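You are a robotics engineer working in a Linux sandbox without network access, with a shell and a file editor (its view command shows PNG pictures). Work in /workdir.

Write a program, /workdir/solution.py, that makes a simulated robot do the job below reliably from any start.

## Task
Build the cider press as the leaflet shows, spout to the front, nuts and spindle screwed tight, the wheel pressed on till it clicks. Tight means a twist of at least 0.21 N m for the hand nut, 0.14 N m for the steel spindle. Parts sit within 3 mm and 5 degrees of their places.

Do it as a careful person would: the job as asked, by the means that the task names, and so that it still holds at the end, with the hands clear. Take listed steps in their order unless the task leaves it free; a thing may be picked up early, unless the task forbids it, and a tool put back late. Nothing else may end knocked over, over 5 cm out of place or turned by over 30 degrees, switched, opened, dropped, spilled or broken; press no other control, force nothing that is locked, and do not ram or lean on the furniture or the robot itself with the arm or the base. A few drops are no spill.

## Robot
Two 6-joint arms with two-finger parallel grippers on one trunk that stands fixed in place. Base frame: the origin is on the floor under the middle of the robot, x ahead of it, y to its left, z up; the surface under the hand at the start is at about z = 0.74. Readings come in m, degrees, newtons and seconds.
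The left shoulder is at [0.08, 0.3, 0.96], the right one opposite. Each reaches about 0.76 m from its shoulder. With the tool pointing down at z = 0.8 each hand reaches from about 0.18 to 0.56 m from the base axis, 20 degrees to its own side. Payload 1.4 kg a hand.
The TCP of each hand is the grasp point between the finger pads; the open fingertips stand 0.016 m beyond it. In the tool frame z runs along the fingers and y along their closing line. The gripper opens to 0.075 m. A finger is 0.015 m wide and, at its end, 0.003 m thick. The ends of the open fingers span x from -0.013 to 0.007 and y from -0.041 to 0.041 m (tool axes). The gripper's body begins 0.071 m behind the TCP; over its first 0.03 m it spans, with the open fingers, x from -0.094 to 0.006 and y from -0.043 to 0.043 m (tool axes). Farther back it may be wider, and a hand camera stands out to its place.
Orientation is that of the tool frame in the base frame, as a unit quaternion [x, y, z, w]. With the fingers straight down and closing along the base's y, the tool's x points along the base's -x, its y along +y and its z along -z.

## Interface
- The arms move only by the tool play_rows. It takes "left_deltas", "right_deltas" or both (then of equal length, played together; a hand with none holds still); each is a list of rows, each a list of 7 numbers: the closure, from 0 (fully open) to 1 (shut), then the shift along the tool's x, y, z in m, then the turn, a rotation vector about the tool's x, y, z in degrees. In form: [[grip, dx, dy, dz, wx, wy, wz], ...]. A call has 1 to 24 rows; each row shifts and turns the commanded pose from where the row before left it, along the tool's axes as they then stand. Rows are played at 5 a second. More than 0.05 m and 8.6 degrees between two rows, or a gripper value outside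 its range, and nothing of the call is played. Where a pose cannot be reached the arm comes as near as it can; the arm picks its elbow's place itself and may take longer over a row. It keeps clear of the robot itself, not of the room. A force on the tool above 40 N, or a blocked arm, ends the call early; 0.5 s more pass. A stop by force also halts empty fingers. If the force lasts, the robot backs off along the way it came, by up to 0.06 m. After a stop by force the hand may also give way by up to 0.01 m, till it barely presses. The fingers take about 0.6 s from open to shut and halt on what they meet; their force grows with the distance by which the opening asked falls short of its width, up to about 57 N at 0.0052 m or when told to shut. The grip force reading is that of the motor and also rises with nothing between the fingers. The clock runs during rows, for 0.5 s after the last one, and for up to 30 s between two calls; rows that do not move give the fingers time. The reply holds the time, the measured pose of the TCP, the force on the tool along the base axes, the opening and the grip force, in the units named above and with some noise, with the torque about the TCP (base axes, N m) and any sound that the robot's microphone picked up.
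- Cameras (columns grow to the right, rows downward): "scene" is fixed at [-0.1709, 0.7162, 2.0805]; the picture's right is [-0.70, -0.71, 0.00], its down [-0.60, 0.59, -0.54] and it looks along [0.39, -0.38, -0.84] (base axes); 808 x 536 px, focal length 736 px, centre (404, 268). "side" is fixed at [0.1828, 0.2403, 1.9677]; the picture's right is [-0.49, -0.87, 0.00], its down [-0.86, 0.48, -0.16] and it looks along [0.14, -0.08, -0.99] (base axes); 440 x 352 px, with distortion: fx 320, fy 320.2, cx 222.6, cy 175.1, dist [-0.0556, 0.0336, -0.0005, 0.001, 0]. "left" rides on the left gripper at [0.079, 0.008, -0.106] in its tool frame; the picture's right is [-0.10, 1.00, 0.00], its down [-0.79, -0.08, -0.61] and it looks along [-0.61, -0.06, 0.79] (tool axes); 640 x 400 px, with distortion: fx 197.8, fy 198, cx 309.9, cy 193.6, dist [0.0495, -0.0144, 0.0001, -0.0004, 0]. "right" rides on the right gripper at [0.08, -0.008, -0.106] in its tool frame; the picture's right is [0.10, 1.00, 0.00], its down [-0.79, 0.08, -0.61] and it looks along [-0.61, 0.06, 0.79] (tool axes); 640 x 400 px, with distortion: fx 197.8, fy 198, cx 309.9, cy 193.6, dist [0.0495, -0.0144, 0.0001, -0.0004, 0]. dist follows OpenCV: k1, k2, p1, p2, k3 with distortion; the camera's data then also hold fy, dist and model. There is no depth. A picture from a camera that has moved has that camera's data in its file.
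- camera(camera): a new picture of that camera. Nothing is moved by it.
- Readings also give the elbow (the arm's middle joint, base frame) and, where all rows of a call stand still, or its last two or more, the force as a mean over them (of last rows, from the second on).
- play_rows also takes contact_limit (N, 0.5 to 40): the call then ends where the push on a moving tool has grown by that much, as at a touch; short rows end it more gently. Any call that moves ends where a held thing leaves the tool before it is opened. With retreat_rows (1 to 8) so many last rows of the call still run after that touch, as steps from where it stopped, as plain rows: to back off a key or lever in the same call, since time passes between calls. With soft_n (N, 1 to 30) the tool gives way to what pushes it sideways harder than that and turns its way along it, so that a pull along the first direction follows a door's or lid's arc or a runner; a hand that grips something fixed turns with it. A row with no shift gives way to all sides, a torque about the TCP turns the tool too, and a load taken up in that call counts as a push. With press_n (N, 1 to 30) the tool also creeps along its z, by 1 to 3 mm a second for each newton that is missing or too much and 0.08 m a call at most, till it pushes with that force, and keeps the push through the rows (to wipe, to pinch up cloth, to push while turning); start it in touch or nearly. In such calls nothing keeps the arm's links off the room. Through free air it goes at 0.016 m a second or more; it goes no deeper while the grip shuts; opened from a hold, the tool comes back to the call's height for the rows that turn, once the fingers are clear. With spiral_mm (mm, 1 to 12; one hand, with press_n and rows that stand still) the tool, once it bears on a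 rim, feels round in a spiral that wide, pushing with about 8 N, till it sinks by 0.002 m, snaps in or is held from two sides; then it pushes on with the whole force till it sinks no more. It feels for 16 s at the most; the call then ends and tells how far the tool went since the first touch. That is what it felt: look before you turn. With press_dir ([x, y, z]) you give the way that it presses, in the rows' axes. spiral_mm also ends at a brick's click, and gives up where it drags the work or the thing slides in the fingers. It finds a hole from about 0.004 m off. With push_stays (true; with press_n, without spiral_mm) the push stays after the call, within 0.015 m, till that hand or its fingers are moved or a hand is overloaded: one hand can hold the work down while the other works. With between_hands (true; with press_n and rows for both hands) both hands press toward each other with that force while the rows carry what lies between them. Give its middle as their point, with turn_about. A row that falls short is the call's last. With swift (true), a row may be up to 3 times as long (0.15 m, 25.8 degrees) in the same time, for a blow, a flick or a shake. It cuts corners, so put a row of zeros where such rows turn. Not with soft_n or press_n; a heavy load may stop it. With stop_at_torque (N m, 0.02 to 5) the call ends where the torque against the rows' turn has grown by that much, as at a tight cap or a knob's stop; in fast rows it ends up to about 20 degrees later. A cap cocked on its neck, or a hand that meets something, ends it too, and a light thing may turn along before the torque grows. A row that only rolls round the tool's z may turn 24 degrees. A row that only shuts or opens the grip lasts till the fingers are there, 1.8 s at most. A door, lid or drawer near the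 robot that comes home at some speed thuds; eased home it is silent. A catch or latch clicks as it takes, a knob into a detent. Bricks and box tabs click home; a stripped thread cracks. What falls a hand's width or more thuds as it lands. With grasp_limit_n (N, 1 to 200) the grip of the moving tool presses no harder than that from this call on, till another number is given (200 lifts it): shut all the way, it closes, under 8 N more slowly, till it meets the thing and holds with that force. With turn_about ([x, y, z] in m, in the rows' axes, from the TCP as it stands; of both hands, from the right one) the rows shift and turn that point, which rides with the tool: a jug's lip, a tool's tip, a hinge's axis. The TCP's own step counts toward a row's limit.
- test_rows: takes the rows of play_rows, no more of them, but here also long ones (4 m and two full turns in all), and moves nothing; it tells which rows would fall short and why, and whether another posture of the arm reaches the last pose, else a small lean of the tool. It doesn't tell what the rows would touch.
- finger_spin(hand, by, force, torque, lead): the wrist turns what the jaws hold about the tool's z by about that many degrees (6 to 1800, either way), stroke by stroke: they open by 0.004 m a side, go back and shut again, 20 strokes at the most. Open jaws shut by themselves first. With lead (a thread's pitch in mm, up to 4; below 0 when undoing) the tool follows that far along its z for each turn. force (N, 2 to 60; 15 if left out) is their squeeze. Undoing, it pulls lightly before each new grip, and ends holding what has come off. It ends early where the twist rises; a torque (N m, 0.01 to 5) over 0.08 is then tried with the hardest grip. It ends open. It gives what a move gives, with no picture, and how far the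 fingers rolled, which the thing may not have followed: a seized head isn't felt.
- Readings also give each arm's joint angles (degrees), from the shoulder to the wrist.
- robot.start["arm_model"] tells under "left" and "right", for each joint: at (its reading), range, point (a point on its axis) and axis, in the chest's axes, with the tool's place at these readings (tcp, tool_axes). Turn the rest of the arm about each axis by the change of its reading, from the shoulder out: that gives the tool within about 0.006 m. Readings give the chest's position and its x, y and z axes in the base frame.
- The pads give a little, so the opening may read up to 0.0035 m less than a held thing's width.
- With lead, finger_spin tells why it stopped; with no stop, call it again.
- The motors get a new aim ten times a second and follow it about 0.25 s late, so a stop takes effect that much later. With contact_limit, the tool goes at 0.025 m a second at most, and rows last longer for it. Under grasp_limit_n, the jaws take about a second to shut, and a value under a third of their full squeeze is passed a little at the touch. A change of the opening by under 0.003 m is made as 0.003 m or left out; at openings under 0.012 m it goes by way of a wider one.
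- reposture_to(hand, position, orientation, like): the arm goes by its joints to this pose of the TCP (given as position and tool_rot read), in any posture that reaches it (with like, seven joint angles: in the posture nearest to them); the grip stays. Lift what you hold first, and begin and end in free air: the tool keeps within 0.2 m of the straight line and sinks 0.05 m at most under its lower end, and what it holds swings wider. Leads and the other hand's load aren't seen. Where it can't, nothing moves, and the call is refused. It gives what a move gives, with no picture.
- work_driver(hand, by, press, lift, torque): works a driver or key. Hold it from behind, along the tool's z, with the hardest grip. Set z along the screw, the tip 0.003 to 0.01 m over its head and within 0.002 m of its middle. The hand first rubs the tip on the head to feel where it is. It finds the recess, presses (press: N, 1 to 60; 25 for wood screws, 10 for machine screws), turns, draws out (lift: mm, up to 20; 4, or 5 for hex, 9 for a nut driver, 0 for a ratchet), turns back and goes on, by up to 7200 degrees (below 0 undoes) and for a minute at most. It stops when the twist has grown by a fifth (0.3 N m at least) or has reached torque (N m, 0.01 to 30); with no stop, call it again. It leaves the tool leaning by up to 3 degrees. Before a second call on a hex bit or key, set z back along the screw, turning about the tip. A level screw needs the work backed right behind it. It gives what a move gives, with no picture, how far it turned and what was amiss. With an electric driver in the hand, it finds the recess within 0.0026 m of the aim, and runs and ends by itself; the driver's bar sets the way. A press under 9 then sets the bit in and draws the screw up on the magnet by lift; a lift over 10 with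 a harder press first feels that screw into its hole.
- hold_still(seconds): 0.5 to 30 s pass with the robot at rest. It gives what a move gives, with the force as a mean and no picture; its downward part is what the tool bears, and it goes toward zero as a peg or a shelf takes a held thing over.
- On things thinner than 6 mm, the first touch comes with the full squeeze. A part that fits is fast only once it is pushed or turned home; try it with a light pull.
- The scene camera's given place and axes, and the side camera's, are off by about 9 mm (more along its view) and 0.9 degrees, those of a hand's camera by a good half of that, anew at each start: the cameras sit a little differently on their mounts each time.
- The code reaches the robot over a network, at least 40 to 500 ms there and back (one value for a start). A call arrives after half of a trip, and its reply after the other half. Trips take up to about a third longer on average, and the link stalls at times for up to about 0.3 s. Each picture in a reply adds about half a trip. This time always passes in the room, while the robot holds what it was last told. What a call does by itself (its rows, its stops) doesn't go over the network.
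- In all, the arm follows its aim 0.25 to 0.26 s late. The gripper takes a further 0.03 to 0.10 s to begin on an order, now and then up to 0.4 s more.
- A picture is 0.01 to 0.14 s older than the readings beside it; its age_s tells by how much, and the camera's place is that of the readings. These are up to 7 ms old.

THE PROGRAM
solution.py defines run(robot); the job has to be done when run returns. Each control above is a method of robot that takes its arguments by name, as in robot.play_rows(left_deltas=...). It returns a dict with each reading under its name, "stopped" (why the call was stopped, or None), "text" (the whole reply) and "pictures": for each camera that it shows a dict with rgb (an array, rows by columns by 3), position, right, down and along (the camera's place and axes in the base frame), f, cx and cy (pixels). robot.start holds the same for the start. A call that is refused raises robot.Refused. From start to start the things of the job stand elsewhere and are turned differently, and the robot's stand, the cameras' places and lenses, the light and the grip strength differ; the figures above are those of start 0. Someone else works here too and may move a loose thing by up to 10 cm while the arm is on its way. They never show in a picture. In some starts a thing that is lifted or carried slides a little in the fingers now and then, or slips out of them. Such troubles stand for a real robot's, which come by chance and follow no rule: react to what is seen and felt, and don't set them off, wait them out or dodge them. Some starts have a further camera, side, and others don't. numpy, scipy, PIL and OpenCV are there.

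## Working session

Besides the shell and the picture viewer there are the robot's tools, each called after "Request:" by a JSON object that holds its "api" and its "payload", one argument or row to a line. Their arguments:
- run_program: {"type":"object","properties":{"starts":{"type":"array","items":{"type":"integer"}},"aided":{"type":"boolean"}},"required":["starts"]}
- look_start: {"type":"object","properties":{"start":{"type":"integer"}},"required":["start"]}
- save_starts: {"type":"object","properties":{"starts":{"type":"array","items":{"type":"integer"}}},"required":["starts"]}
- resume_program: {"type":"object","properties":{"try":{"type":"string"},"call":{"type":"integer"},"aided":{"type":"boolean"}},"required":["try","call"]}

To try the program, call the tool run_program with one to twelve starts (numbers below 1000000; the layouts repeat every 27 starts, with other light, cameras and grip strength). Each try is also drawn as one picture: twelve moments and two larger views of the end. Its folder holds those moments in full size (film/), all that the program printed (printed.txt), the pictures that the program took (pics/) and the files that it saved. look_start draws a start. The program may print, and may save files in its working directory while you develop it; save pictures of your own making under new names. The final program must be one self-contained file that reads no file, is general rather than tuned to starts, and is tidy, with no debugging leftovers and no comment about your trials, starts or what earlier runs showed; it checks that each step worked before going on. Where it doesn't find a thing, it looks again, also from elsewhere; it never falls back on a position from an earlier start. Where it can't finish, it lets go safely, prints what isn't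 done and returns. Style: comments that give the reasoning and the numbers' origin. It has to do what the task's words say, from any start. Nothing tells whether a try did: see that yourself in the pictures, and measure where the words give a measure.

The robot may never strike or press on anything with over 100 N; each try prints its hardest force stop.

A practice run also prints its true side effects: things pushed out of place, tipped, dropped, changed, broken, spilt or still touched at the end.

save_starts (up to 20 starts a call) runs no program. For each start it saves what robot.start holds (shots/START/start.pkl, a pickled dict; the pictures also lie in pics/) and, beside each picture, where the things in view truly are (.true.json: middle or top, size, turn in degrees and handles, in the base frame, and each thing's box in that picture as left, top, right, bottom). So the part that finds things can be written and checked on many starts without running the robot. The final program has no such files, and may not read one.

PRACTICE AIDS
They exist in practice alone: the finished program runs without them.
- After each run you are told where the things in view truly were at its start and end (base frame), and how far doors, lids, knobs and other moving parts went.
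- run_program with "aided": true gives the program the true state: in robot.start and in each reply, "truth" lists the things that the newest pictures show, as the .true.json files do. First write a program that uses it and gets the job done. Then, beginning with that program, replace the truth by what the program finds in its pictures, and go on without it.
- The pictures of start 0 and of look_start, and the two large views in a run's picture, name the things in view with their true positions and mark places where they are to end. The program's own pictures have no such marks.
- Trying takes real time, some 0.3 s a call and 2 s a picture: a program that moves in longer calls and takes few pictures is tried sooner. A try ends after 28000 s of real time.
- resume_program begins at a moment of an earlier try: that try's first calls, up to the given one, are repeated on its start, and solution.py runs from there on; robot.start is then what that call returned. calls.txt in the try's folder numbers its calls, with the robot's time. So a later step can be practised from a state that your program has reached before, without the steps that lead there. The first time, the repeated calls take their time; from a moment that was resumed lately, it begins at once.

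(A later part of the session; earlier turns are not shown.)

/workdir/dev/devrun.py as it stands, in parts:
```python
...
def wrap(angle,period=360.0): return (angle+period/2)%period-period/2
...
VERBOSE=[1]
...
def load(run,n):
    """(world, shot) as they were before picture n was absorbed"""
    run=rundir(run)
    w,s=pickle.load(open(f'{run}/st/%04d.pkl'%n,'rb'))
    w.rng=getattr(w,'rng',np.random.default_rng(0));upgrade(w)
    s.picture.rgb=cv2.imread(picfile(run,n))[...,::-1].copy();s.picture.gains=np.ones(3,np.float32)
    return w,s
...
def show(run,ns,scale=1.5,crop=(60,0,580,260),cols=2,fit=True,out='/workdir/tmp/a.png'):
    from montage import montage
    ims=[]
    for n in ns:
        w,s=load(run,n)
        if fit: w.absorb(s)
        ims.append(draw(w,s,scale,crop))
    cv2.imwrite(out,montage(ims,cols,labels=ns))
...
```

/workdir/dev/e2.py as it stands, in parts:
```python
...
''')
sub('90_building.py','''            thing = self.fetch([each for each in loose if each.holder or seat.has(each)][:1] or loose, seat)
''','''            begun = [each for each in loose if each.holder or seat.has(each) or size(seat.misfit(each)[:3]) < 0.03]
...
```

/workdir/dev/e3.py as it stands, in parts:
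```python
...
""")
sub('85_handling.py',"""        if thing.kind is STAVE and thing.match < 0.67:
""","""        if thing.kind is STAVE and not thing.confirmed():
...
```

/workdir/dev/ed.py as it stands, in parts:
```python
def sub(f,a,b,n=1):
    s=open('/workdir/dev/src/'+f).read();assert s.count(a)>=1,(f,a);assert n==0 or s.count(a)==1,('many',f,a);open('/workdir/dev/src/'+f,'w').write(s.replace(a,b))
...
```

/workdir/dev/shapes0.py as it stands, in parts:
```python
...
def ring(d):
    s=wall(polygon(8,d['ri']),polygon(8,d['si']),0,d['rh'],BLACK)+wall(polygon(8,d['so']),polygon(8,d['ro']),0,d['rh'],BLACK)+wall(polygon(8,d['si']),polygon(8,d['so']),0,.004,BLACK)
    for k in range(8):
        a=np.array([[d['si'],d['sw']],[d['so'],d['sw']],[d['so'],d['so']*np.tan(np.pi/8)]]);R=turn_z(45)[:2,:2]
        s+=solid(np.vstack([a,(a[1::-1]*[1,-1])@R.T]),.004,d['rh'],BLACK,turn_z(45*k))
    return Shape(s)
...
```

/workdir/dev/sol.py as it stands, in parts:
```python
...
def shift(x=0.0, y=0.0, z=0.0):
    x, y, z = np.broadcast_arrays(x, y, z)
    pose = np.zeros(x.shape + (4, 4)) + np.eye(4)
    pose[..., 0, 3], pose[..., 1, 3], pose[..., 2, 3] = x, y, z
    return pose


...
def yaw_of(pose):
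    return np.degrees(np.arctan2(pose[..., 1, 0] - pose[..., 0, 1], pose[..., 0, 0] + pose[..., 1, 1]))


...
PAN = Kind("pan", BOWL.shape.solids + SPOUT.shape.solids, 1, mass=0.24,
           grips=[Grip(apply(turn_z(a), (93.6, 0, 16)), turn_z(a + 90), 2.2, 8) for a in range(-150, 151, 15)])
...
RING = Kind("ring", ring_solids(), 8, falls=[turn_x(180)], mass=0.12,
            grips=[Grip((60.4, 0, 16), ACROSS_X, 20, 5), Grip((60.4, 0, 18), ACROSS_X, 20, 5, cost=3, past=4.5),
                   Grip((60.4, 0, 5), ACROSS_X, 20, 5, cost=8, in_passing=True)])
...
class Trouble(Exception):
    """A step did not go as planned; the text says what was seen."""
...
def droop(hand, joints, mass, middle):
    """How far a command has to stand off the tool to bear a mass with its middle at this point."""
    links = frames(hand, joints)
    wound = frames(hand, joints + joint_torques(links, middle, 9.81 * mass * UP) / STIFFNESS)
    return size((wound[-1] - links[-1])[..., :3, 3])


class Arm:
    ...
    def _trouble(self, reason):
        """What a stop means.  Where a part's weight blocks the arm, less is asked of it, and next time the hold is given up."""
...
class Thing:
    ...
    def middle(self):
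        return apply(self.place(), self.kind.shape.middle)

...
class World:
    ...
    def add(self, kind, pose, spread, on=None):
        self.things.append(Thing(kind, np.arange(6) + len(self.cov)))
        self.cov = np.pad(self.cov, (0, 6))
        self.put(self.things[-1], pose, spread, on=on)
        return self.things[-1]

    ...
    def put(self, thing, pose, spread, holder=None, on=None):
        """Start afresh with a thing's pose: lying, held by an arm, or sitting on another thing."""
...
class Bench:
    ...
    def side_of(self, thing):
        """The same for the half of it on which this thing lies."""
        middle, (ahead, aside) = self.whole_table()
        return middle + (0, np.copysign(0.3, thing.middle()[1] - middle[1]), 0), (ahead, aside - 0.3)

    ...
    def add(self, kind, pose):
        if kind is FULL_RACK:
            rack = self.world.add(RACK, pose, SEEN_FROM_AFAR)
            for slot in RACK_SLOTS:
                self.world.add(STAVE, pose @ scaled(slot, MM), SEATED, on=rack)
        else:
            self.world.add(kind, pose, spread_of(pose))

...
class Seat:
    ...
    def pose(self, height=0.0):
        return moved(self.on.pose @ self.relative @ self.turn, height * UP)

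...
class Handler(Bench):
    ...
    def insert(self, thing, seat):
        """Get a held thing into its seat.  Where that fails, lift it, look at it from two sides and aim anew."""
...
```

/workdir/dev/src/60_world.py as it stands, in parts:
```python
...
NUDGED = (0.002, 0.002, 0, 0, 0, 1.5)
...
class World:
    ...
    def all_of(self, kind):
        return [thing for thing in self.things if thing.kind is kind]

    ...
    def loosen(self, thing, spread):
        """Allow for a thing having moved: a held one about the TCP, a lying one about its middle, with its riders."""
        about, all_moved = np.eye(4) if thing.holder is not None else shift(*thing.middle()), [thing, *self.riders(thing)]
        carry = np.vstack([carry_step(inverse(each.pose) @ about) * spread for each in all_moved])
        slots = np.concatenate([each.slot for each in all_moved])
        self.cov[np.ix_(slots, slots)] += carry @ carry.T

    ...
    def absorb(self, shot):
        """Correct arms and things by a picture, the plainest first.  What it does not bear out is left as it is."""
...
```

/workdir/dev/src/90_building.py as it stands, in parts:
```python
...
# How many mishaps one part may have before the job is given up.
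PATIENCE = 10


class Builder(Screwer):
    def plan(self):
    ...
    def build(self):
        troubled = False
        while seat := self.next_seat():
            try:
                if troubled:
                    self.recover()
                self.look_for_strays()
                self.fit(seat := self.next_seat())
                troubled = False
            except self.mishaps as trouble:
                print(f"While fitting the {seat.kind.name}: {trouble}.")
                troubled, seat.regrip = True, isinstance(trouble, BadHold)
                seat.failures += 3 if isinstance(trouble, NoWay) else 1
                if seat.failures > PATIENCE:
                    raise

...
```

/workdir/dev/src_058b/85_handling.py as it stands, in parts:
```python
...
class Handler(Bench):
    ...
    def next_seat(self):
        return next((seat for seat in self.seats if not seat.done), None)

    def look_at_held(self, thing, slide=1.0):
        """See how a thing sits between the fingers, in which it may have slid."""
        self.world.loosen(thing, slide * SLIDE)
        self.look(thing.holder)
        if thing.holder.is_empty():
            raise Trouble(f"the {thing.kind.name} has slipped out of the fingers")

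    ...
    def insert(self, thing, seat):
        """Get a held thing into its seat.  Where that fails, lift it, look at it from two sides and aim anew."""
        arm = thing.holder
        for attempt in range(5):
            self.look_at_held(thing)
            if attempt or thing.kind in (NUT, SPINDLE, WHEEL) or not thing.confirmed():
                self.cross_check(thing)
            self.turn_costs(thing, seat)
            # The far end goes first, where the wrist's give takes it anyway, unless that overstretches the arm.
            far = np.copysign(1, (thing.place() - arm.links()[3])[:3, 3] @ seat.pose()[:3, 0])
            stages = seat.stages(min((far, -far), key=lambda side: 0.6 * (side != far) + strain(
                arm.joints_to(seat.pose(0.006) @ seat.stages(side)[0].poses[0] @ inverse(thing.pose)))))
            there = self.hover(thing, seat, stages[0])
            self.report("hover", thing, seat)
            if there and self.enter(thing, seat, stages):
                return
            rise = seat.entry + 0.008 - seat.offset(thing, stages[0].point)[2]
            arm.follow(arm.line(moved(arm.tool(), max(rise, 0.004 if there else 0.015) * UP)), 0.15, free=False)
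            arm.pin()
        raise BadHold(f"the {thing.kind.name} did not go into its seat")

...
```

```bash
cd /workdir/dev; grep -n "def loosen" -A12 src/60_world.py | head -50; cat > /workdir/tmp/q3.py <<'E'
import sys,re; sys.path.insert(0,'/workdir/dev')
from devrun import *
VERBOSE[0]=0
for run,ns in (('058_start430',(284,292,304,327,353,383,1689,1702,1705)),('058_start434',(1087,1089,1095))):
  for n in ns:
    out=[]
    for k in (0,1,2):
        w,s=load(run,n);ring,=w.all_of(RING);pan,=w.all_of(PAN);p0=ring.pose.copy();q0=pan.pose.copy()
        if k==1: w.loosen(pan,NUDGED)
        if k==2: w.loosen(pan,NUDGED);w.loosen(ring,NUDGED)
        w.absorb(s);out.append('ring %2.0f/%d %s yaw %.1f pan %2.0f %s'%(ring.match*100,ring.points,((ring.pose-p0)[:2,3]*1e3).round(1),wrap(yaw_of(ring.pose)-yaw_of(p0)),pan.match*100,((pan.pose-q0)[:2,3]*1e3).round(1)))
    print(n,' | '.join(out),flush=True)
show('058_start430',(292,304,1689,1705),scale=1.8,crop=(100,0,520,280))
E
python /workdir/tmp/q3.py
```

```text
120:    def loosen(self, thing, spread):
121-        """Allow for a thing having moved: a held one about the TCP, a lying one about its middle, with its riders."""
122-        about, all_moved = np.eye(4) if thing.holder is not None else shift(*thing.middle()), [thing, *self.riders(thing)]
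123-        carry = np.vstack([carry_step(inverse(each.pose) @ about) * spread for each in all_moved])
124-        slots = np.concatenate([each.slot for each in all_moved])
125-        self.cov[np.ix_(slots, slots)] += carry @ carry.T
126-
127:    def loosen_about_foot(self, thing, spread):
128-        """The same by a step in the thing's own axes."""
129-        self.cov[thing.slot, thing.slot] += spread ** 2
130-
131-    def tie(self, thing, on, off, spread):
132-        """Take in that a thing sits on another, within `spread` of a place from which it seems to be `off`."""
133-        tie = np.zeros((6, len(self.cov)))
134-        tie[:, thing.slot], tie[:, on.slot] = np.eye(6), -carry_step(inverse(thing.pose) @ on.pose)
135-        gain = self.cov @ tie.T @ np.linalg.inv(tie @ self.cov @ tie.T + np.diag(spread) ** 2)
136-        self._change(-gain @ off)
137-        self.cov -= gain @ tie @ self.cov
138-
139-    def anchor(self, thing):
284 ring 55/95 [ 0.1 -0.1] yaw -0.0 pan 92 [ 0.  -0.1] | ring 61/94 [-1.   0.3] yaw -0.2 pan 89 [-0.7  0.2] | ring 63/90 [-1.4  0.4] yaw 0.3 pan 89 [ 0.2 -0.3]
292 ring 58/96 [ 0.1 -0.3] yaw -0.0 pan 91 [ 0.1 -0.3] | ring 69/91 [ 0.7 -1.7] yaw -0.2 pan 90 [ 0.7 -1.6] | ring 74/91 [ 0.7 -2.4] yaw -0.0 pan 91 [ 0.2 -0.5]
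304 ring 21/57 [-0.  -0.1] yaw 0.1 pan 92 [ 0.  -0.1] | ring 50/58 [-3.6 -1.7] yaw 0.1 pan 44 [-3.6 -1.7] | ring 49/59 [-3.6 -1.8] yaw 0.2 pan 93 [-0.  -1.4]
327 ring 31/78 [-0.1  0.1] yaw 0.0 pan 85 [-0.1  0.1] | ring 67/90 [-3.2 -1. ] yaw 0.1 pan 64 [-3.1 -1. ] | ring 67/91 [-3.6 -1.3] yaw 0.3 pan 84 [-0.6  0.1]
353 ring 17/71 [-0.2  0.2] yaw 0.1 pan 90 [-0.2  0.2] | ring 52/73 [-3.1 -1.3] yaw -0.0 pan 58 [-3.1 -1.3] | ring 51/71 [-3.3 -1.5] yaw 0.1 pan 90 [-0.4 -0.2]
383 ring 30/101 [-0.1  0.1] yaw 0.1 pan 80 [-0.1  0.1] | ring 57/90 [-2.7 -0.8] yaw 0.1 pan 62 [-2.7 -0.8] | ring 57/90 [-3.3 -0.9] yaw 0.3 pan 77 [-0.2 -0.1]
1689 ring 40/83 [-0.1  0.1] yaw 0.0 pan 91 [-0.1  0.1] | ring 55/91 [ 0.1 -0.2] yaw 0.8 pan 90 [ 0.1 -0.3] | ring 54/101 [ 0.4 -0.4] yaw 0.8 pan 89 [-0.3  0.4]
1702 ring 42/117 [-0.1  0.1] yaw -0.0 pan 82 [-0.1  0.1] | ring 74/124 [-2.7 -0. ] yaw 0.8 pan 68 [-2.7 -0.1] | ring 74/123 [-3.1 -0.3] yaw 0.9 pan 83 [-0.4  0.2]
1705 ring 45/120 [-0.1 -0. ] yaw -0.0 pan 83 [-0.1 -0. ] | ring 70/132 [-2.3 -0.3] yaw 0.6 pan 72 [-2.3 -0.3] | ring 70/132 [-2.6 -0.5] yaw 0.7 pan 79 [-0.3 -0.3]
1087 ring 31/94 [-0. -0.] yaw 0.0 pan 48 [-0.1 -0. ] | ring 31/94 [-0. -0.] yaw 0.0 pan 48 [-0.5 -0.1] | ring 30/96 [0.  0.5] yaw 0.8 pan 47 [-0.4 -0.2]
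1089 ring 23/88 [-0. -0.] yaw 0.0 pan 33 [-0. -0.] | ring 23/88 [-0. -0.] yaw 0.0 pan 57 [-0.5  1.2] | ring 21/91 [ 0.5 -0.8] yaw 0.1 pan 56 [-0.5  0.9]
1095 ring 24/91 [ 0. -0.] yaw 0.0 pan 61 [ 0. -0.] | ring 24/91 [-0. -0.] yaw 0.0 pan 45 [-0.4  0.8] | ring 29/90 [-0.   0.7] yaw 0.7 pan 56 [-0.6  1.2]
```

View /workdir/tmp/a.png

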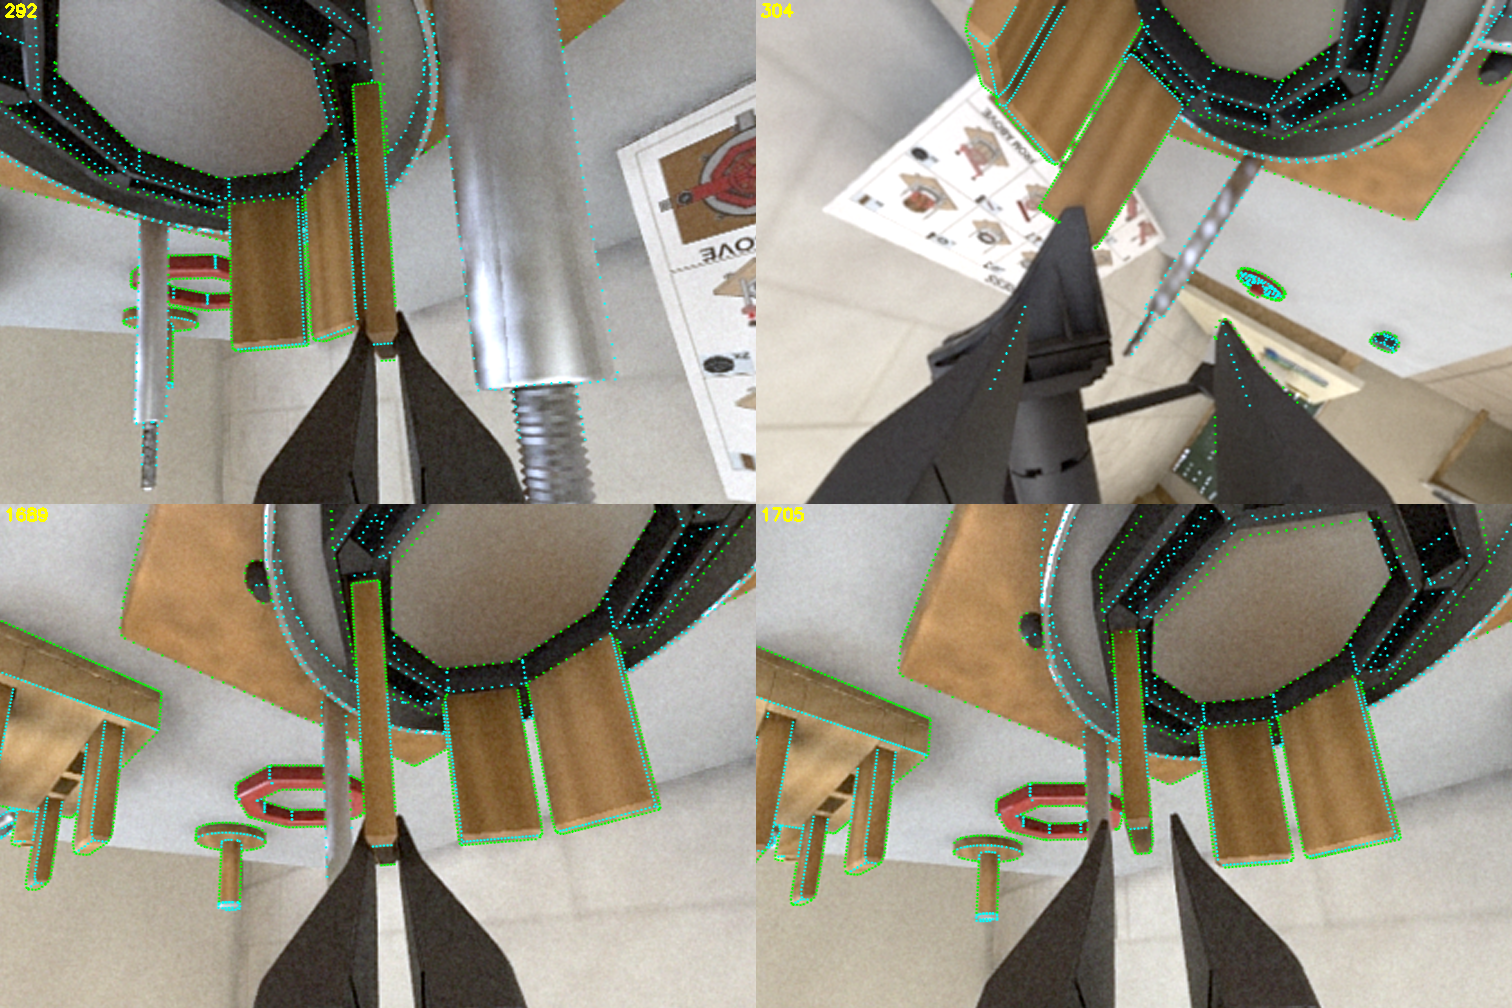

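```bash
cd /workdir/dev; cat > /workdir/tmp/e.py <<'E'
import sys; sys.path.insert(0,'/workdir/dev')
from ed import *
sub('85_handling.py','''        for attempt in range(5):
            self.look_at_held(thing)
''','''        for attempt in range(5):
            # A stave that rubs on the ring may shift it in the pan.
            if attempt > 1 and seat.on.kind is RING:
                self.world.loosen(seat.on, NUDGED)
            self.look_at_held(thing)
''')
sub('90_building.py','''PATIENCE = 10
''','''PATIENCE = 10
# After so many seconds no further step is begun, so that the hands can still be emptied in good time.
LAST_START = 5000
''')
sub('90_building.py','''        while seat := self.next_seat():
            try:
''','''        while seat := self.next_seat():
            if max(arm.reply["t"] for arm in self.arms) > LAST_START:
                raise Trouble("the time is up")
            try:
''')
E
python /workdir/tmp/e.py; python build.py; python final.py; cd /workdir; python -c "
import solution as s, pickle,glob
class R:
    Refused=type('Refused',(Exception,),{})
    start=pickle.load(open(sorted(glob.glob('shots/*/start.pkl'))[0],'rb'))
b=s.Builder(R());print(b.arms[0].reply['t'],b.arms[0].bearable,b.side_of(b.base),repr(b.arms[0]._trouble('blocked')))
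a=b.arms[1];th=b.world.add(s.BEAM,s.shift(.5,0,.8),s.ASKEW);b.world.put(th,s.shift(0.05,0,0.1),s.GRIPPED,holder=a);print(s.droop(a.hand,a.joints,.39,th.middle()),repr(a._trouble('the arm was blocked')),repr(a._trouble('the arm was blocked')),a.bearable)
"; diff -r dev/src_058b dev/src | grep -c '^[<>]'; grep -c "report" solution.py
```

```text
longest 130 lines 2909 over 130: []
['run = np.abs(change * np.cumprod(ways[::-1] == ways[-1], 0)[::-1]).sum(0)', 'went = (run > 1) | ((self.joints - start) * ways[-1] > 0.12) & (len(stops) == 1)', '# A grip of 25 N slips at about 0.5 N m, so a stroke that runs into the seat does no harm.', 'print(f"The {kind.name} stays {size(self.drift(seat.thing)) / MM:.1f} mm off the axis.")', 'print(f"While fitting the {seat.kind.name}: {trouble}.")', 'def run(robot):', 'print("The cider press is built.")', 'print(f"Given up: {trouble}.  Not done: {\', \'.join(left) or \'all of it\'}.")']
0.0 0.047 (array([0.54, 0.35, 0.74]), (0.26, 0.34)) Trouble('the left arm was stopped: blocked')
0.009269649999609266 Trouble('the right arm was stopped: the arm was blocked') Trouble('the right arm was stopped: the arm was blocked') 0.047
57
1
```

Request:
{"api": "run_program", "payload": {
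  "starts": [460,461,462,465,469,473,474,478,482,484]
}}

```text
start 460: the program ran to its end; ended at 3665 s after 1675 calls; force stops 0; side effects: none; picture: runs/059_start460/film.png
truly, at the start (base frame, m): juice pan middle [0.39, 0.472, 0.752], turned -180.0 degrees; slotted ring middle [0.616, 0.4, 0.75], turned 115.0 degrees; oak stave middle [0.301, -0.063, 0.798], turned -94.0 degrees; oak stave middle [0.297, -0.116, 0.798], turned -94.0 degrees; oak stave middle [0.294, -0.17, 0.798], turned -94.0 degrees; oak stave middle [0.291, -0.224, 0.798], turned -94.0 degrees; oak stave middle [0.351, -0.066, 0.798], turned -94.0 degrees; oak stave middle [0.347, -0.12, 0.798], turned -94.0 degrees; oak stave middle [0.344, -0.174, 0.798], turned -94.0 degrees; oak stave middle [0.34, -0.227, 0.798], turned -94.0 degrees; top hoop middle [0.612, -0.133, 0.749], turned 143.0 degrees; wooden ram middle [0.596, -0.371, 0.798], turned -101.0 degrees; cross beam middle [0.288, 0.165, 0.751], turned -88.0 degrees; hand nut middle [0.289, 0.611, 0.749], turned -76.0 degrees; hand nut middle [0.344, 0.316, 0.749], turned -100.0 degrees; steel spindle middle [0.426, -0.43, 0.751], turned -23.0 degrees
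truly, at the end (base frame, m): juice pan middle [0.479, 0.15, 0.774], turned -90.0 degrees; slotted ring middle [0.495, 0.15, 0.776], turned 93.0 degrees; oak stave middle [0.436, 0.147, 0.82], turned -87.0 degrees; oak stave middle [0.536, 0.194, 0.82], turned -43.0 degrees; oak stave middle [0.54, 0.109, 0.82], turned 47.0 degrees; oak stave middle [0.455, 0.105, 0.82], turned -42.0 degrees; oak stave middle [0.451, 0.19, 0.82], turned 48.0 degrees; oak stave middle [0.555, 0.152, 0.82], turned -88.0 degrees; oak stave middle [0.498, 0.09, 0.82], turned 3.0 degrees; oak stave middle [0.492, 0.21, 0.82], turned 3.0 degrees; top hoop middle [0.495, 0.15, 0.867], turned 138.0 degrees; wooden ram middle [0.495, 0.15, 0.832], turned -50.0 degrees; cross beam middle [0.495, 0.151, 0.916], turned 90.0 degrees; hand nut middle [0.495, 0.028, 0.936], turned 148.0 degrees; hand nut middle [0.495, 0.272, 0.936], turned -93.0 degrees; steel spindle middle [0.495, 0.151, 0.93], turned -135.0 degrees
While fitting the beam: the beam cannot be brought to its place as it is held.
The cider press is built.

start 461: the program ran to its end; ended at 3614 s after 1800 calls; force stops 0; side effects: none; picture: runs/059_start461/film.png
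truly, at the start (base frame, m): juice pan middle [0.492, 0.421, 0.752], turned 180.0 degrees; slotted ring middle [0.694, 0.365, 0.75], turned -13.0 degrees; oak stave middle [0.4, -0.107, 0.798], turned -92.0 degrees; oak stave middle [0.398, -0.161, 0.798], turned -92.0 degrees; oak stave middle [0.396, -0.215, 0.798], turned -92.0 degrees; oak stave middle [0.394, -0.269, 0.798], turned -92.0 degrees; oak stave middle [0.45, -0.109, 0.798], turned -92.0 degrees; oak stave middle [0.448, -0.163, 0.798], turned -92.0 degrees; oak stave middle [0.446, -0.217, 0.798], turned -92.0 degrees; oak stave middle [0.444, -0.271, 0.798], turned -92.0 degrees; top hoop middle [0.658, -0.183, 0.749], turned 154.0 degrees; wooden ram middle [0.558, -0.377, 0.798], turned -176.0 degrees; cross beam middle [0.424, 0.081, 0.751], turned -87.0 degrees; hand nut middle [0.448, 0.58, 0.749], turned -69.0 degrees; hand nut middle [0.402, 0.27, 0.749], turned -82.0 degrees; steel spindle middle [0.392, -0.368, 0.751], turned -164.0 degrees
truly, at the end (base frame, m): juice pan middle [0.577, 0.1, 0.774], turned -89.0 degrees; slotted ring middle [0.594, 0.101, 0.776], turned 3.0 degrees; oak stave middle [0.634, 0.145, 0.82], turned -42.0 degrees; oak stave middle [0.591, 0.161, 0.82], turned 3.0 degrees; oak stave middle [0.638, 0.061, 0.82], turned -132.0 degrees; oak stave middle [0.534, 0.097, 0.82], turned -87.0 degrees; oak stave middle [0.654, 0.105, 0.82], turned -87.0 degrees; oak stave middle [0.554, 0.056, 0.82], turned -42.0 degrees; oak stave middle [0.549, 0.141, 0.82], turned -132.0 degrees; oak stave middle [0.597, 0.041, 0.82], turned -177.0 degrees; top hoop middle [0.594, 0.101, 0.867], turned 138.0 degrees; wooden ram middle [0.594, 0.1, 0.832], turned -156.0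 degrees; cross beam middle [0.595, 0.101, 0.916], turned -90.0 degrees; hand nut middle [0.595, -0.022, 0.936], turned -169.0 degrees; hand nut middle [0.595, 0.222, 0.936], turned -68.0 degrees; steel spindle middle [0.595, 0.101, 0.93], turned 179.0 degrees
While fitting the ring: the fingers closed to 0 mm on the ring.
The cider press is built.

start 462: the program ran to its end; ended at 2863 s after 1563 calls; force stops 0; side effects: none; picture: runs/059_start462/film.png
truly, at the start (base frame, m): juice pan middle [0.39, 0.372, 0.752], turned -180.0 degrees; slotted ring middle [0.601, 0.299, 0.75], turned -169.0 degrees; oak stave middle [0.349, -0.15, 0.798], turned -91.0 degrees; oak stave middle [0.349, -0.204, 0.798], turned -91.0 degrees; oak stave middle [0.348, -0.258, 0.798], turned -91.0 degrees; oak stave middle [0.347, -0.312, 0.798], turned -91.0 degrees; oak stave middle [0.399, -0.151, 0.798], turned -91.0 degrees; oak stave middle [0.398, -0.205, 0.798], turned -91.0 degrees; oak stave middle [0.398, -0.259, 0.798], turned -91.0 degrees; oak stave middle [0.397, -0.313, 0.798], turned -91.0 degrees; top hoop middle [0.557, -0.178, 0.749], turned 38.0 degrees; wooden ram middle [0.568, -0.439, 0.798], turned -75.0 degrees; cross beam middle [0.311, 0.043, 0.751], turned -96.0 degrees; hand nut middle [0.31, 0.505, 0.749], turned -114.0 degrees; hand nut middle [0.338, 0.224, 0.749], turned -10.0 degrees; steel spindle middle [0.425, -0.405, 0.751], turned 112.0 degrees
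truly, at the end (base frame, m): juice pan middle [0.478, 0.051, 0.774], turned -90.0 degrees; slotted ring middle [0.495, 0.051, 0.776], turned -180.0 degrees; oak stave middle [0.538, 0.094, 0.82], turned -45.0 degrees; oak stave middle [0.495, 0.111, 0.82], turned 0.0 degrees; oak stave middle [0.453, 0.009, 0.82], turned -45.0 degrees; oak stave middle [0.496, -0.009, 0.82], turned 0.0 degrees; oak stave middle [0.556, 0.051, 0.82], turned -90.0 degrees; oak stave middle [0.538, 0.009, 0.82], turned -135.0 degrees; oak stave middle [0.453, 0.094, 0.82], turned -135.0 degrees; oak stave middle [0.435, 0.051, 0.82], turned 90.0 degrees; top hoop middle [0.495, 0.051, 0.867], turned 45.0 degrees; wooden ram middle [0.495, 0.051, 0.832], turned -13.0 degrees; cross beam middle [0.495, 0.049, 0.916], turned -90.0 degrees; hand nut middle [0.495, 0.172, 0.936], turned 161.0 degrees; hand nut middle [0.495, -0.072, 0.936], turned -57.0 degrees; steel spindle middle [0.495, 0.049, 0.93], turned -135.0 degrees
The cider press is built.

start 465: the program ran to its end; ended at 2986 s after 1609 calls; force stops 0; side effects: none; picture: runs/059_start465/film.png
truly, at the start (base frame, m): juice pan middle [0.49, 0.422, 0.752], turned -180.0 degrees; slotted ring middle [0.689, 0.383, 0.75], turned 8.0 degrees; oak stave middle [0.392, -0.117, 0.798], turned -89.0 degrees; oak stave middle [0.393, -0.171, 0.798], turned -89.0 degrees; oak stave middle [0.393, -0.225, 0.798], turned -89.0 degrees; oak stave middle [0.394, -0.279, 0.798], turned -89.0 degrees; oak stave middle [0.442, -0.116, 0.798], turned -89.0 degrees; oak stave middle [0.443, -0.17, 0.798], turned -89.0 degrees; oak stave middle [0.443, -0.224, 0.798], turned -89.0 degrees; oak stave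 middle [0.444, -0.278, 0.798], turned -89.0 degrees; top hoop middle [0.763, -0.158, 0.749], turned 127.0 degrees; wooden ram middle [0.597, -0.345, 0.798], turned 32.0 degrees; cross beam middle [0.426, 0.089, 0.751], turned -96.0 degrees; hand nut middle [0.414, 0.562, 0.749], turned -129.0 degrees; hand nut middle [0.392, 0.268, 0.749], turned 91.0 degrees; steel spindle middle [0.521, -0.139, 0.751], turned 158.0 degrees
truly, at the end (base frame, m): juice pan middle [0.58, 0.101, 0.774], turned -89.0 degrees; slotted ring middle [0.596, 0.101, 0.776], turned 2.0 degrees; oak stave middle [0.656, 0.102, 0.82], turned -89.0 degrees; oak stave middle [0.637, 0.145, 0.82], turned -43.0 degrees; oak stave middle [0.536, 0.099, 0.82], turned -89.0 degrees; oak stave middle [0.555, 0.057, 0.82], turned -43.0 degrees; oak stave middle [0.639, 0.059, 0.82], turned -134.0 degrees; oak stave middle [0.594, 0.16, 0.82], turned 1.0 degrees; oak stave middle [0.553, 0.141, 0.82], turned -134.0 degrees; oak stave middle [0.597, 0.04, 0.82], turned -179.0 degrees; top hoop middle [0.596, 0.1, 0.867], turned 136.0 degrees; wooden ram middle [0.595, 0.1, 0.832], turned 62.0 degrees; cross beam middle [0.594, 0.1, 0.916], turned 90.0 degrees; hand nut middle [0.595, 0.222, 0.936], turned 156.0 degrees; hand nut middle [0.595, -0.022, 0.936], turned 25.0 degrees; steel spindle middle [0.594, 0.1, 0.93], turned -136.0 degrees
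While fitting the stave: the stave is not where it was.
The cider press is built.

start 469: the program ran to its end; ended at 3403 s after 1927 calls; force stops 0; side effects: none; picture: runs/059_start469/film.png
truly, at the start (base frame, m): juice pan middle [0.536, 0.317, 0.752], turned -179.0 degrees; slotted ring middle [0.741, 0.289, 0.75], turned -98.0 degrees; oak stave middle [0.446, -0.243, 0.798], turned -87.0 degrees; oak stave middle [0.448, -0.297, 0.798], turned -87.0 degrees; oak stave middle [0.451, -0.351, 0.798], turned -87.0 degrees; oak stave middle [0.453, -0.405, 0.798], turned -87.0 degrees; oak stave middle [0.496, -0.241, 0.798], turned -87.0 degrees; oak stave middle [0.498, -0.295, 0.798], turned -87.0 degrees; oak stave middle [0.501, -0.349, 0.798], turned -87.0 degrees; oak stave middle [0.503, -0.403, 0.798], turned -87.0 degrees; top hoop middle [0.706, -0.29, 0.749], turned 170.0 degrees; wooden ram middle [0.714, -0.463, 0.798], turned -140.0 degrees; cross beam middle [0.471, -0.055, 0.751], turned 78.0 degrees; hand nut middle [0.483, 0.479, 0.749], turned -115.0 degrees; hand nut middle [0.465, 0.132, 0.749], turned 132.0 degrees; steel spindle middle [0.484, -0.571, 0.751], turned 22.0 degrees
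truly, at the end (base frame, m): juice pan middle [0.628, 0.0, 0.774], turned -90.0 degrees; slotted ring middle [0.644, 0.0, 0.776], turned -134.0 degrees; oak stave middle [0.642, 0.06, 0.82], turned 1.0 degrees; oak stave middle [0.601, 0.041, 0.82], turned 46.0 degrees; oak stave middle [0.687, -0.042, 0.82], turned 46.0 degrees; oak stave middle [0.645, -0.06, 0.82], turned 1.0 degrees; oak stave middle [0.584, -0.001, 0.82], turned -89.0 degrees; oak stave middle [0.602, -0.044, 0.82], turned -44.0 degrees; oak stave middle [0.704, 0.0, 0.82], turned -89.0 degrees; oak stave middle [0.685, 0.043, 0.82], turned -44.0 degrees; top hoop middle [0.645, -0.001, 0.867], turned -134.0 degrees; wooden ram middle [0.645, 0.0, 0.832], turned -95.0 degrees; cross beam middle [0.645, -0.001, 0.916], turned -90.0 degrees; hand nut middle [0.645, 0.122, 0.936], turned -158.0 degrees; hand nut middle [0.645, -0.122, 0.936], turned 74.0 degrees; steel spindle middle [0.645, -0.001, 0.93], turned -149.0 degrees
While fitting the stave: the stave cannot be brought to its place as it is held.
The cider press is built.

start 473: the program ran to its end; ended at 3718 s after 2006 calls; force stops 0; side effects: none; picture: runs/059_start473/film.png
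truly, at the start (base frame, m): juice pan middle [0.54, 0.372, 0.752], turned -180.0 degrees; slotted ring middle [0.743, 0.349, 0.75], turned 12.0 degrees; oak stave middle [0.47, -0.184, 0.798], turned -90.0 degrees; oak stave middle [0.47, -0.238, 0.798], turned -90.0 degrees; oak stave middle [0.47, -0.292, 0.798], turned -90.0 degrees; oak stave middle [0.47, -0.346, 0.798], turned -90.0 degrees; oak stave middle [0.52, -0.184, 0.798], turned -90.0 degrees; oak stave middle [0.52, -0.238, 0.798], turned -90.0 degrees; oak stave middle [0.52, -0.292, 0.798], turned -90.0 degrees; oak stave middle [0.52, -0.346, 0.798], turned -90.0 degrees; top hoop middle [0.652, -0.23, 0.749], turned 88.0 degrees; wooden ram middle [0.69, -0.424, 0.798], turned -15.0 degrees; cross beam middle [0.473, 0.007, 0.751], turned 71.0 degrees; hand nut middle [0.472, 0.511, 0.749], turned -80.0 degrees; hand nut middle [0.502, 0.208, 0.749], turned -117.0 degrees; steel spindle middle [0.416, -0.359, 0.751], turned -51.0 degrees
truly, at the end (base frame, m): juice pan middle [0.628, 0.05, 0.774], turned -90.0 degrees; slotted ring middle [0.644, 0.05, 0.776], turned 1.0 degrees; oak stave middle [0.688, 0.008, 0.82], turned -134.0 degrees; oak stave middle [0.643, 0.11, 0.82], turned 1.0 degrees; oak stave middle [0.603, 0.007, 0.82], turned -44.0 degrees; oak stave middle [0.645, -0.01, 0.82], turned 1.0 degrees; oak stave middle [0.686, 0.093, 0.82], turned -44.0 degrees; oak stave middle [0.601, 0.091, 0.82], turned -134.0 degrees; oak stave middle [0.584, 0.048, 0.82], turned -89.0 degrees; oak stave middle [0.704, 0.05, 0.82], turned -89.0 degrees; top hoop middle [0.644, 0.05, 0.867], turned 136.0 degrees; wooden ram middle [0.646, 0.05, 0.832], turned 26.0 degrees; cross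 beam middle [0.645, 0.05, 0.916], turned 90.0 degrees; hand nut middle [0.645, 0.172, 0.936], turned -163.0 degrees; hand nut middle [0.645, -0.072, 0.936], turned -173.0 degrees; steel spindle middle [0.645, 0.05, 0.93], turned -149.0 degrees
While fitting the pan: the pan cannot be brought to its place as it is held.
While fitting the hoop: the right arm was stopped: stopped in row 7 (right hand): the held thing left the tool; the commanded pose is now the measured one.
While fitting the ram: the right arm was stopped: stopped in row 7 (right hand): the held thing left the tool; the commanded pose is now the measured one.
While fitting the spindle: the right arm was stopped: stopped in row 6 (right hand): the held thing left the tool; the commanded pose is now the measured one.
While fitting the wheel: the wheel cannot be brought to its place as it is held.
The cider press is built.

start 474: the program ran to its end; ended at 2938 s after 1601 calls; force stops 0; side effects: none; picture: runs/059_start474/film.png
truly, at the start (base frame, m): juice pan middle [0.39, 0.372, 0.752], turned -180.0 degrees; slotted ring middle [0.581, 0.374, 0.75], turned 8.0 degrees; oak stave middle [0.344, -0.194, 0.798], turned -95.0 degrees; oak stave middle [0.339, -0.247, 0.798], turned -95.0 degrees; oak stave middle [0.335, -0.301, 0.798], turned -95.0 degrees; oak stave middle [0.33, -0.355, 0.798], turned -95.0 degrees; oak stave middle [0.393, -0.198, 0.798], turned -95.0 degrees; oak stave middle [0.389, -0.252, 0.798], turned -95.0 degrees; oak stave middle [0.384, -0.305, 0.798], turned -95.0 degrees; oak stave middle [0.38, -0.359, 0.798], turned -95.0 degrees; top hoop middle [0.662, -0.195, 0.749], turned 47.0 degrees; wooden ram middle [0.6, -0.383, 0.798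], turned -74.0 degrees; cross beam middle [0.335, 0.023, 0.751], turned -94.0 degrees; hand nut middle [0.32, 0.481, 0.749], turned -113.0 degrees; hand nut middle [0.338, 0.207, 0.749], turned -106.0 degrees; steel spindle middle [0.438, -0.104, 0.766], turned -41.0 degrees
truly, at the end (base frame, m): juice pan middle [0.479, 0.049, 0.774], turned -90.0 degrees; slotted ring middle [0.495, 0.049, 0.776], turned 1.0 degrees; oak stave middle [0.537, 0.093, 0.82], turned -44.0 degrees; oak stave middle [0.494, 0.11, 0.82], turned 1.0 degrees; oak stave middle [0.454, 0.006, 0.82], turned -44.0 degrees; oak stave middle [0.435, 0.048, 0.82], turned 91.0 degrees; oak stave middle [0.556, 0.051, 0.82], turned -89.0 degrees; oak stave middle [0.539, 0.008, 0.82], turned -134.0 degrees; oak stave middle [0.497, -0.01, 0.82], turned -179.0 degrees; oak stave middle [0.452, 0.091, 0.82], turned 46.0 degrees; top hoop middle [0.495, 0.05, 0.867], turned 46.0 degrees; wooden ram middle [0.495, 0.051, 0.832], turned -23.0 degrees; cross beam middle [0.495, 0.049, 0.916], turned 90.0 degrees; hand nut middle [0.495, 0.172, 0.936], turned 162.0 degrees; hand nut middle [0.495, -0.072, 0.936], turned -143.0 degrees; steel spindle middle [0.495, 0.049, 0.93], turned 151.0 degrees
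While fitting the spindle: the spindle cannot be brought to its place as it is held.
The cider press is built.

start 478: the program ran to its end; ended at 2722 s after 1485 calls; force stops 0; side effects: none; picture: runs/059_start478/film.png
truly, at the start (base frame, m): juice pan middle [0.39, 0.372, 0.752], turned -180.0 degrees; slotted ring middle [0.6, 0.328, 0.75], turned -156.0 degrees; oak stave middle [0.315, -0.193, 0.798], turned -79.0 degrees; oak stave middle [0.325, -0.246, 0.798], turned -79.0 degrees; oak stave middle [0.335, -0.299, 0.798], turned -79.0 degrees; oak stave middle [0.345, -0.353, 0.798], turned -79.0 degrees; oak stave middle [0.364, -0.184, 0.798], turned -79.0 degrees; oak stave middle [0.374, -0.237, 0.798], turned -79.0 degrees; oak stave middle [0.384, -0.29, 0.798], turned -79.0 degrees; oak stave middle [0.394, -0.343, 0.798], turned -79.0 degrees; top hoop middle [0.704, -0.15, 0.749], turned -100.0 degrees; wooden ram middle [0.53, -0.448, 0.798], turned 161.0 degrees; cross beam middle [0.316, 0.025, 0.751], turned 103.0 degrees; hand nut middle [0.317, 0.501, 0.749], turned -72.0 degrees; hand nut middle [0.356, 0.21, 0.749], turned -114.0 degrees; steel spindle middle [0.342, -0.512, 0.751], turned 144.0 degrees
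truly, at the end (base frame, m): juice pan middle [0.478, 0.049, 0.774], turned -90.0 degrees; slotted ring middle [0.495, 0.049, 0.776], turned -179.0 degrees; oak stave middle [0.495, 0.109, 0.82], turned 1.0 degrees; oak stave middle [0.555, 0.05, 0.82], turned -89.0 degrees; oak stave middle [0.496, -0.011, 0.82], turned 1.0 degrees; oak stave middle [0.538, 0.007, 0.82], turned 45.0 degrees; oak stave middle [0.537, 0.092, 0.82], turned -44.0 degrees; oak stave middle [0.453, 0.006, 0.82], turned -44.0 degrees; oak stave middle [0.435, 0.049, 0.82], turned 91.0 degrees; oak stave middle [0.452, 0.091, 0.82], turned 46.0 degrees; top hoop middle [0.495, 0.05, 0.867], turned -89.0 degrees; wooden ram middle [0.494, 0.05, 0.832], turned -136.0 degrees; cross beam middle [0.495, 0.049, 0.916], turned 90.0 degrees; hand nut middle [0.495, 0.172, 0.936], turned -152.0 degrees; hand nut middle [0.495, -0.072, 0.936], turned -148.0 degrees; steel spindle middle [0.495, 0.049, 0.93], turned -154.0 degrees
The cider press is built.

start 482: the program ran to its end; ended at 1268 s after 712 calls; force stops 0; side effects: none; picture: runs/059_start482/film.png
truly, at the start (base frame, m): juice pan middle [0.49, 0.322, 0.752], turned -180.0 degrees; slotted ring middle [0.69, 0.269, 0.75], turned -8.0 degrees; oak stave middle [0.414, -0.223, 0.798], turned -97.0 degrees; oak stave middle [0.408, -0.277, 0.798], turned -97.0 degrees; oak stave middle [0.401, -0.33, 0.798], turned -97.0 degrees; oak stave middle [0.395, -0.384, 0.798], turned -97.0 degrees; oak stave middle [0.464, -0.229, 0.798], turned -97.0 degrees; oak stave middle [0.458, -0.283, 0.798], turned -97.0 degrees; oak stave middle [0.451, -0.336, 0.798], turned -97.0 degrees; oak stave middle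 [0.444, -0.39, 0.798], turned -97.0 degrees; top hoop middle [0.71, -0.257, 0.749], turned -165.0 degrees; wooden ram middle [0.653, -0.498, 0.798], turned 110.0 degrees; cross beam middle [0.393, 0.003, 0.751], turned -92.0 degrees; hand nut middle [0.42, 0.438, 0.749], turned -106.0 degrees; hand nut middle [0.421, 0.179, 0.749], turned -82.0 degrees; steel spindle middle [0.459, -0.572, 0.751], turned 148.0 degrees
truly, at the end (base frame, m): juice pan middle [0.578, -0.001, 0.774], turned -92.0 degrees; slotted ring middle [0.595, -0.002, 0.776], turned -47.0 degrees; oak stave middle [0.597, 0.057, 0.82], turned -2.0 degrees; oak stave middle [0.551, -0.044, 0.82], turned -47.0 degrees; oak stave middle [0.593, -0.063, 0.82], turned -2.0 degrees; oak stave middle [0.554, 0.041, 0.82], turned 43.0 degrees; oak stave middle [0.638, 0.039, 0.82], turned -47.0 degrees; oak stave middle [0.636, -0.046, 0.82], turned -137.0 degrees; oak stave middle [0.654, -0.005, 0.82], turned -92.0 degrees; oak stave middle [0.535, -0.001, 0.82], turned 88.0 degrees; top hoop middle [0.798, -0.201, 0.749], turned -146.0 degrees; wooden ram middle [0.653, -0.498, 0.798], turned 110.0 degrees; cross beam middle [0.393, 0.003, 0.751], turned -92.0 degrees; hand nut middle [0.42, 0.438, 0.749], turned -106.0 degrees; hand nut middle [0.421, 0.179, 0.749], turned -82.0 degrees; steel spindle middle [0.459, -0.572, 0.751], turned 148.0 degrees
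While fitting the hoop: the right arm was stopped: stopped in row 12 (right hand): the held thing left the tool; the commanded pose is now the measured one.
While fitting the hoop: the hoop is out of reach.
While fitting the hoop: the hoop is out of reach.
While fitting the hoop: the hoop is out of reach.
While fitting the hoop: the hoop is out of reach.
Given up: the hoop is out of reach.  Not done: hoop, ram, beam, nut, nut, spindle, wheel.

start 484: the program ran to its end; ended at 4204 s after 1923 calls; force stops 0; side effects: none; picture: runs/059_start484/film.png
truly, at the start (base frame, m): juice pan middle [0.49, 0.522, 0.752], turned -180.0 degrees; slotted ring middle [0.717, 0.46, 0.75], turned 156.0 degrees; oak stave middle [0.44, -0.031, 0.798], turned -97.0 degrees; oak stave middle [0.433, -0.084, 0.798], turned -97.0 degrees; oak stave middle [0.427, -0.138, 0.798], turned -97.0 degrees; oak stave middle [0.42, -0.192, 0.798], turned -97.0 degrees; oak stave middle [0.489, -0.037, 0.798], turned -97.0 degrees; oak stave middle [0.483, -0.09, 0.798], turned -97.0 degrees; oak stave middle [0.476, -0.144, 0.798], turned -97.0 degrees; oak stave middle [0.47, -0.198, 0.798], turned -97.0 degrees; top hoop middle [0.684, -0.099, 0.749], turned 36.0 degrees; wooden ram middle [0.671, -0.286, 0.798], turned 116.0 degrees; cross beam middle [0.398, 0.18, 0.751], turned -94.0 degrees; hand nut middle [0.425, 0.658, 0.749], turned -82.0 degrees; hand nut middle [0.404, 0.364, 0.749], turned -89.0 degrees; steel spindle middle [0.433, -0.342, 0.753], turned 75.0 degrees
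truly, at the end (base frame, m): juice pan middle [0.58, 0.2, 0.774], turned -91.0 degrees; slotted ring middle [0.595, 0.2, 0.776], turned 134.0 degrees; oak stave middle [0.597, 0.26, 0.82], turned -1.0 degrees; oak stave middle [0.639, 0.242, 0.82], turned -46.0 degrees; oak stave middle [0.553, 0.159, 0.82], turned -46.0 degrees; oak stave middle [0.554, 0.243, 0.82], turned 44.0 degrees; oak stave middle [0.536, 0.201, 0.82], turned -91.0 degrees; oak stave middle [0.656, 0.199, 0.82], turned -91.0 degrees; oak stave middle [0.637, 0.157, 0.82], turned -136.0 degrees; oak stave middle [0.594, 0.14, 0.82], turned -1.0 degrees; top hoop middle [0.595, 0.2, 0.867], turned 89.0 degrees; wooden ram middle [0.595, 0.2, 0.832], turned 138.0 degrees; cross beam middle [0.595, 0.201, 0.916], turned 90.0 degrees; hand nut middle [0.595, 0.078, 0.936], turned -164.0 degrees; hand nut middle [0.595, 0.322, 0.936], turned -98.0 degrees; steel spindle middle [0.595, 0.201, 0.93], turned -135.0 degrees
While fitting the stave: the stave cannot be brought to its place as it is held.
While fitting the ram: the right arm was stopped: stopped in row 18 (right hand): the arm was blocked; the commanded pose is now the measured one.
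The cider press is built.
```

```bash
cd /workdir; ls runs/059_start482 runs/059_start482/film; cat runs/059_start48[24]/printed.txt; cd dev; python final.py /workdir/tmp/check.py >/dev/null; cmp /workdir/tmp/check.py /workdir/solution.py && echo same; cp /workdir/solution.py /workdir/dev/final_059.py; cp -r src src_059; cat src/88_screwing.py
```

```text
runs/059_start482:
calls.txt
film
film.png
pics
printed.txt
solution.py

runs/059_start482/film:
00_0s.png
01_42s.png
02_82s.png
03_124s.png
04_208s.png
05_313s.png
06_396s.png
07_547s.png
08_755s.png
09_932s.png
10_1089s.png
11_1268s.png
While fitting the hoop: the right arm was stopped: stopped in row 12 (right hand): the held thing left the tool; the commanded pose is now the measured one.
While fitting the hoop: the hoop is out of reach.
While fitting the hoop: the hoop is out of reach.
While fitting the hoop: the hoop is out of reach.
While fitting the hoop: the hoop is out of reach.
Given up: the hoop is out of reach.  Not done: hoop, ram, beam, nut, nut, spindle, wheel.
While fitting the stave: the stave cannot be brought to its place as it is held.
While fitting the ram: the right arm was stopped: stopped in row 18 (right hand): the arm was blocked; the commanded pose is now the measured one.
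The cider press is built.
same
# --------------------------------------------------------------------------------------
# Screwing.  An upright tool does not reach the threads, so the leaning hand swings round them.
# --------------------------------------------------------------------------------------

# A grip of 25 N slips at about 0.5 N m, so a stroke that runs into the seat does no harm.
RUNNING_GRIP = 25
# How far a part on its thread may be off what a stroke should have made of it.
STROKE = (0.0001, 0.0001, 0.0004, 0.1, 0.1, 3)


class Thread:
    """Pitch, and height on the base at which the part comes to bear, in mm; the twist that is asked for in N m."""

    def __init__(self, pitch, home, tight):
        self.pitch, self.home = pitch * MM, home * MM
        # The joints' friction alone reads as up to 0.1 N m, and the twist should hold with half to spare.
        self.reading = 1.5 * tight + 0.12


class Screwer(Fetcher):
    def best_stroke(self, thing, travel, whim):
        """The arm, hold and length for strokes that can go on till the part has sunk by `travel`."""
        kind, (grips, holds), strokes = thing.kind, holds_of(thing.kind), []
        for arm in self.arms:
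            site = Site(arm, kind, moved(thing.pose, -travel * UP), travel, self.world.scene([thing]), grips == grips[0])
            costs = site.costs + self.rng.uniform(0, whim, site.costs.shape)
            # A stroke ends on a like turn of the part, so that the next grip meets two flats again.
            for count in range(1, 1 + kind.turns * 135 // 360):
                costs = np.maximum(site.costs, np.roll(costs, 1, 0))
                turn, hold = np.unravel_index(costs.argmin(), costs.shape)
                length = count * 360 / kind.turns
                strokes.append((costs.min() + 200 / length, arm, kind.alike[turn] @ holds[hold], length))
        cost, arm, hold, length = min(strokes, key=lambda stroke: stroke[0])
        if not np.isfinite(cost):
            raise NoWay(f"no hand can turn the {kind.name}")
        return arm, hold, length

    def screw(self, thing, thread, whim):
        """Turn a part down its thread, and on till it is tight."""

        def to_go():
            return (inverse(self.base.pose) @ thing.pose)[2, 3] - thread.home

        def arc(start, end):
            yaws = np.linspace(start, end, 2 + int(abs(end - start) / 7))[1:]
            return arm.joints_to(thing.pose @ turn_z(-yaws) @ shift(z=-thread.pitch * yaws / 360 * (end > start)) @ hold)

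        arm, hold, length = self.best_stroke(thing, max(to_go(), 0.001), whim)
        self.reach_for(thing, arm, thing.kind.grips[0], hold)
        lead, first = thread.pitch * length / 360, thing.pose
        self.report("strokes %s %d tilt %d" % (arm.hand, length, lean_of(hold @ turn_x(180))), thing, None, arm)
        for stroke in range(int(max(to_go(), 0) / lead + 900 / length)):
            # A picture tells the height to about 1.5 mm.  Near the seat the twist is felt every few degrees.
            near, turned, twist = to_go() < lead + 0.0017 + 0.001 * whim, 0, 0
            # The part lags the hand a little.  Every stroke ends at the same place, so that this does not add up.
            end = length + yaw_of(inverse(first) @ thing.pose)
            self.shut_on(thing, arm, 200 if near else RUNNING_GRIP)
            while turned < end and twist < thread.reading:
                further = min(turned + (end if not near else 10 if twist < 0.1 else 5), end)
                arm.follow(arc(turned, further), free=False, press=1.5 * (stroke < 3))
                turned, twist = further, arm.reply[arm.hand + "_torque"][2]
                self.report("turn %d %.1f %.2f %.1f" % (stroke, turned, twist, to_go() / MM), thing, None, arm)
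            if twist >= thread.reading:
                arm.push([0])
                thing.pose = thing.pose @ turn_z(-turned) @ shift(z=-thread.pitch * turned / 360)
                self.back_off(arm)
                self.world.loosen(thing, STROKE)
                self.look(arm)
                if to_go() > 0.003:
                    raise Trouble(f"the {thing.kind.name} sticks {to_go() / MM:.0f} mm above its seat")
                return
            arm.set_fingers(arm.grip.opening)
            thing.pose = thing.pose @ turn_z(length - end) @ shift(z=-lead)
            arm.follow(arc(length, 0))
            arm.pin()
            self.world.loosen(thing, STROKE)
            self.look(arm)
            arm.settle(thing.pose @ hold, 0.0015, tries=2)
        raise Trouble(f"the {thing.kind.name} did not get tight")
```

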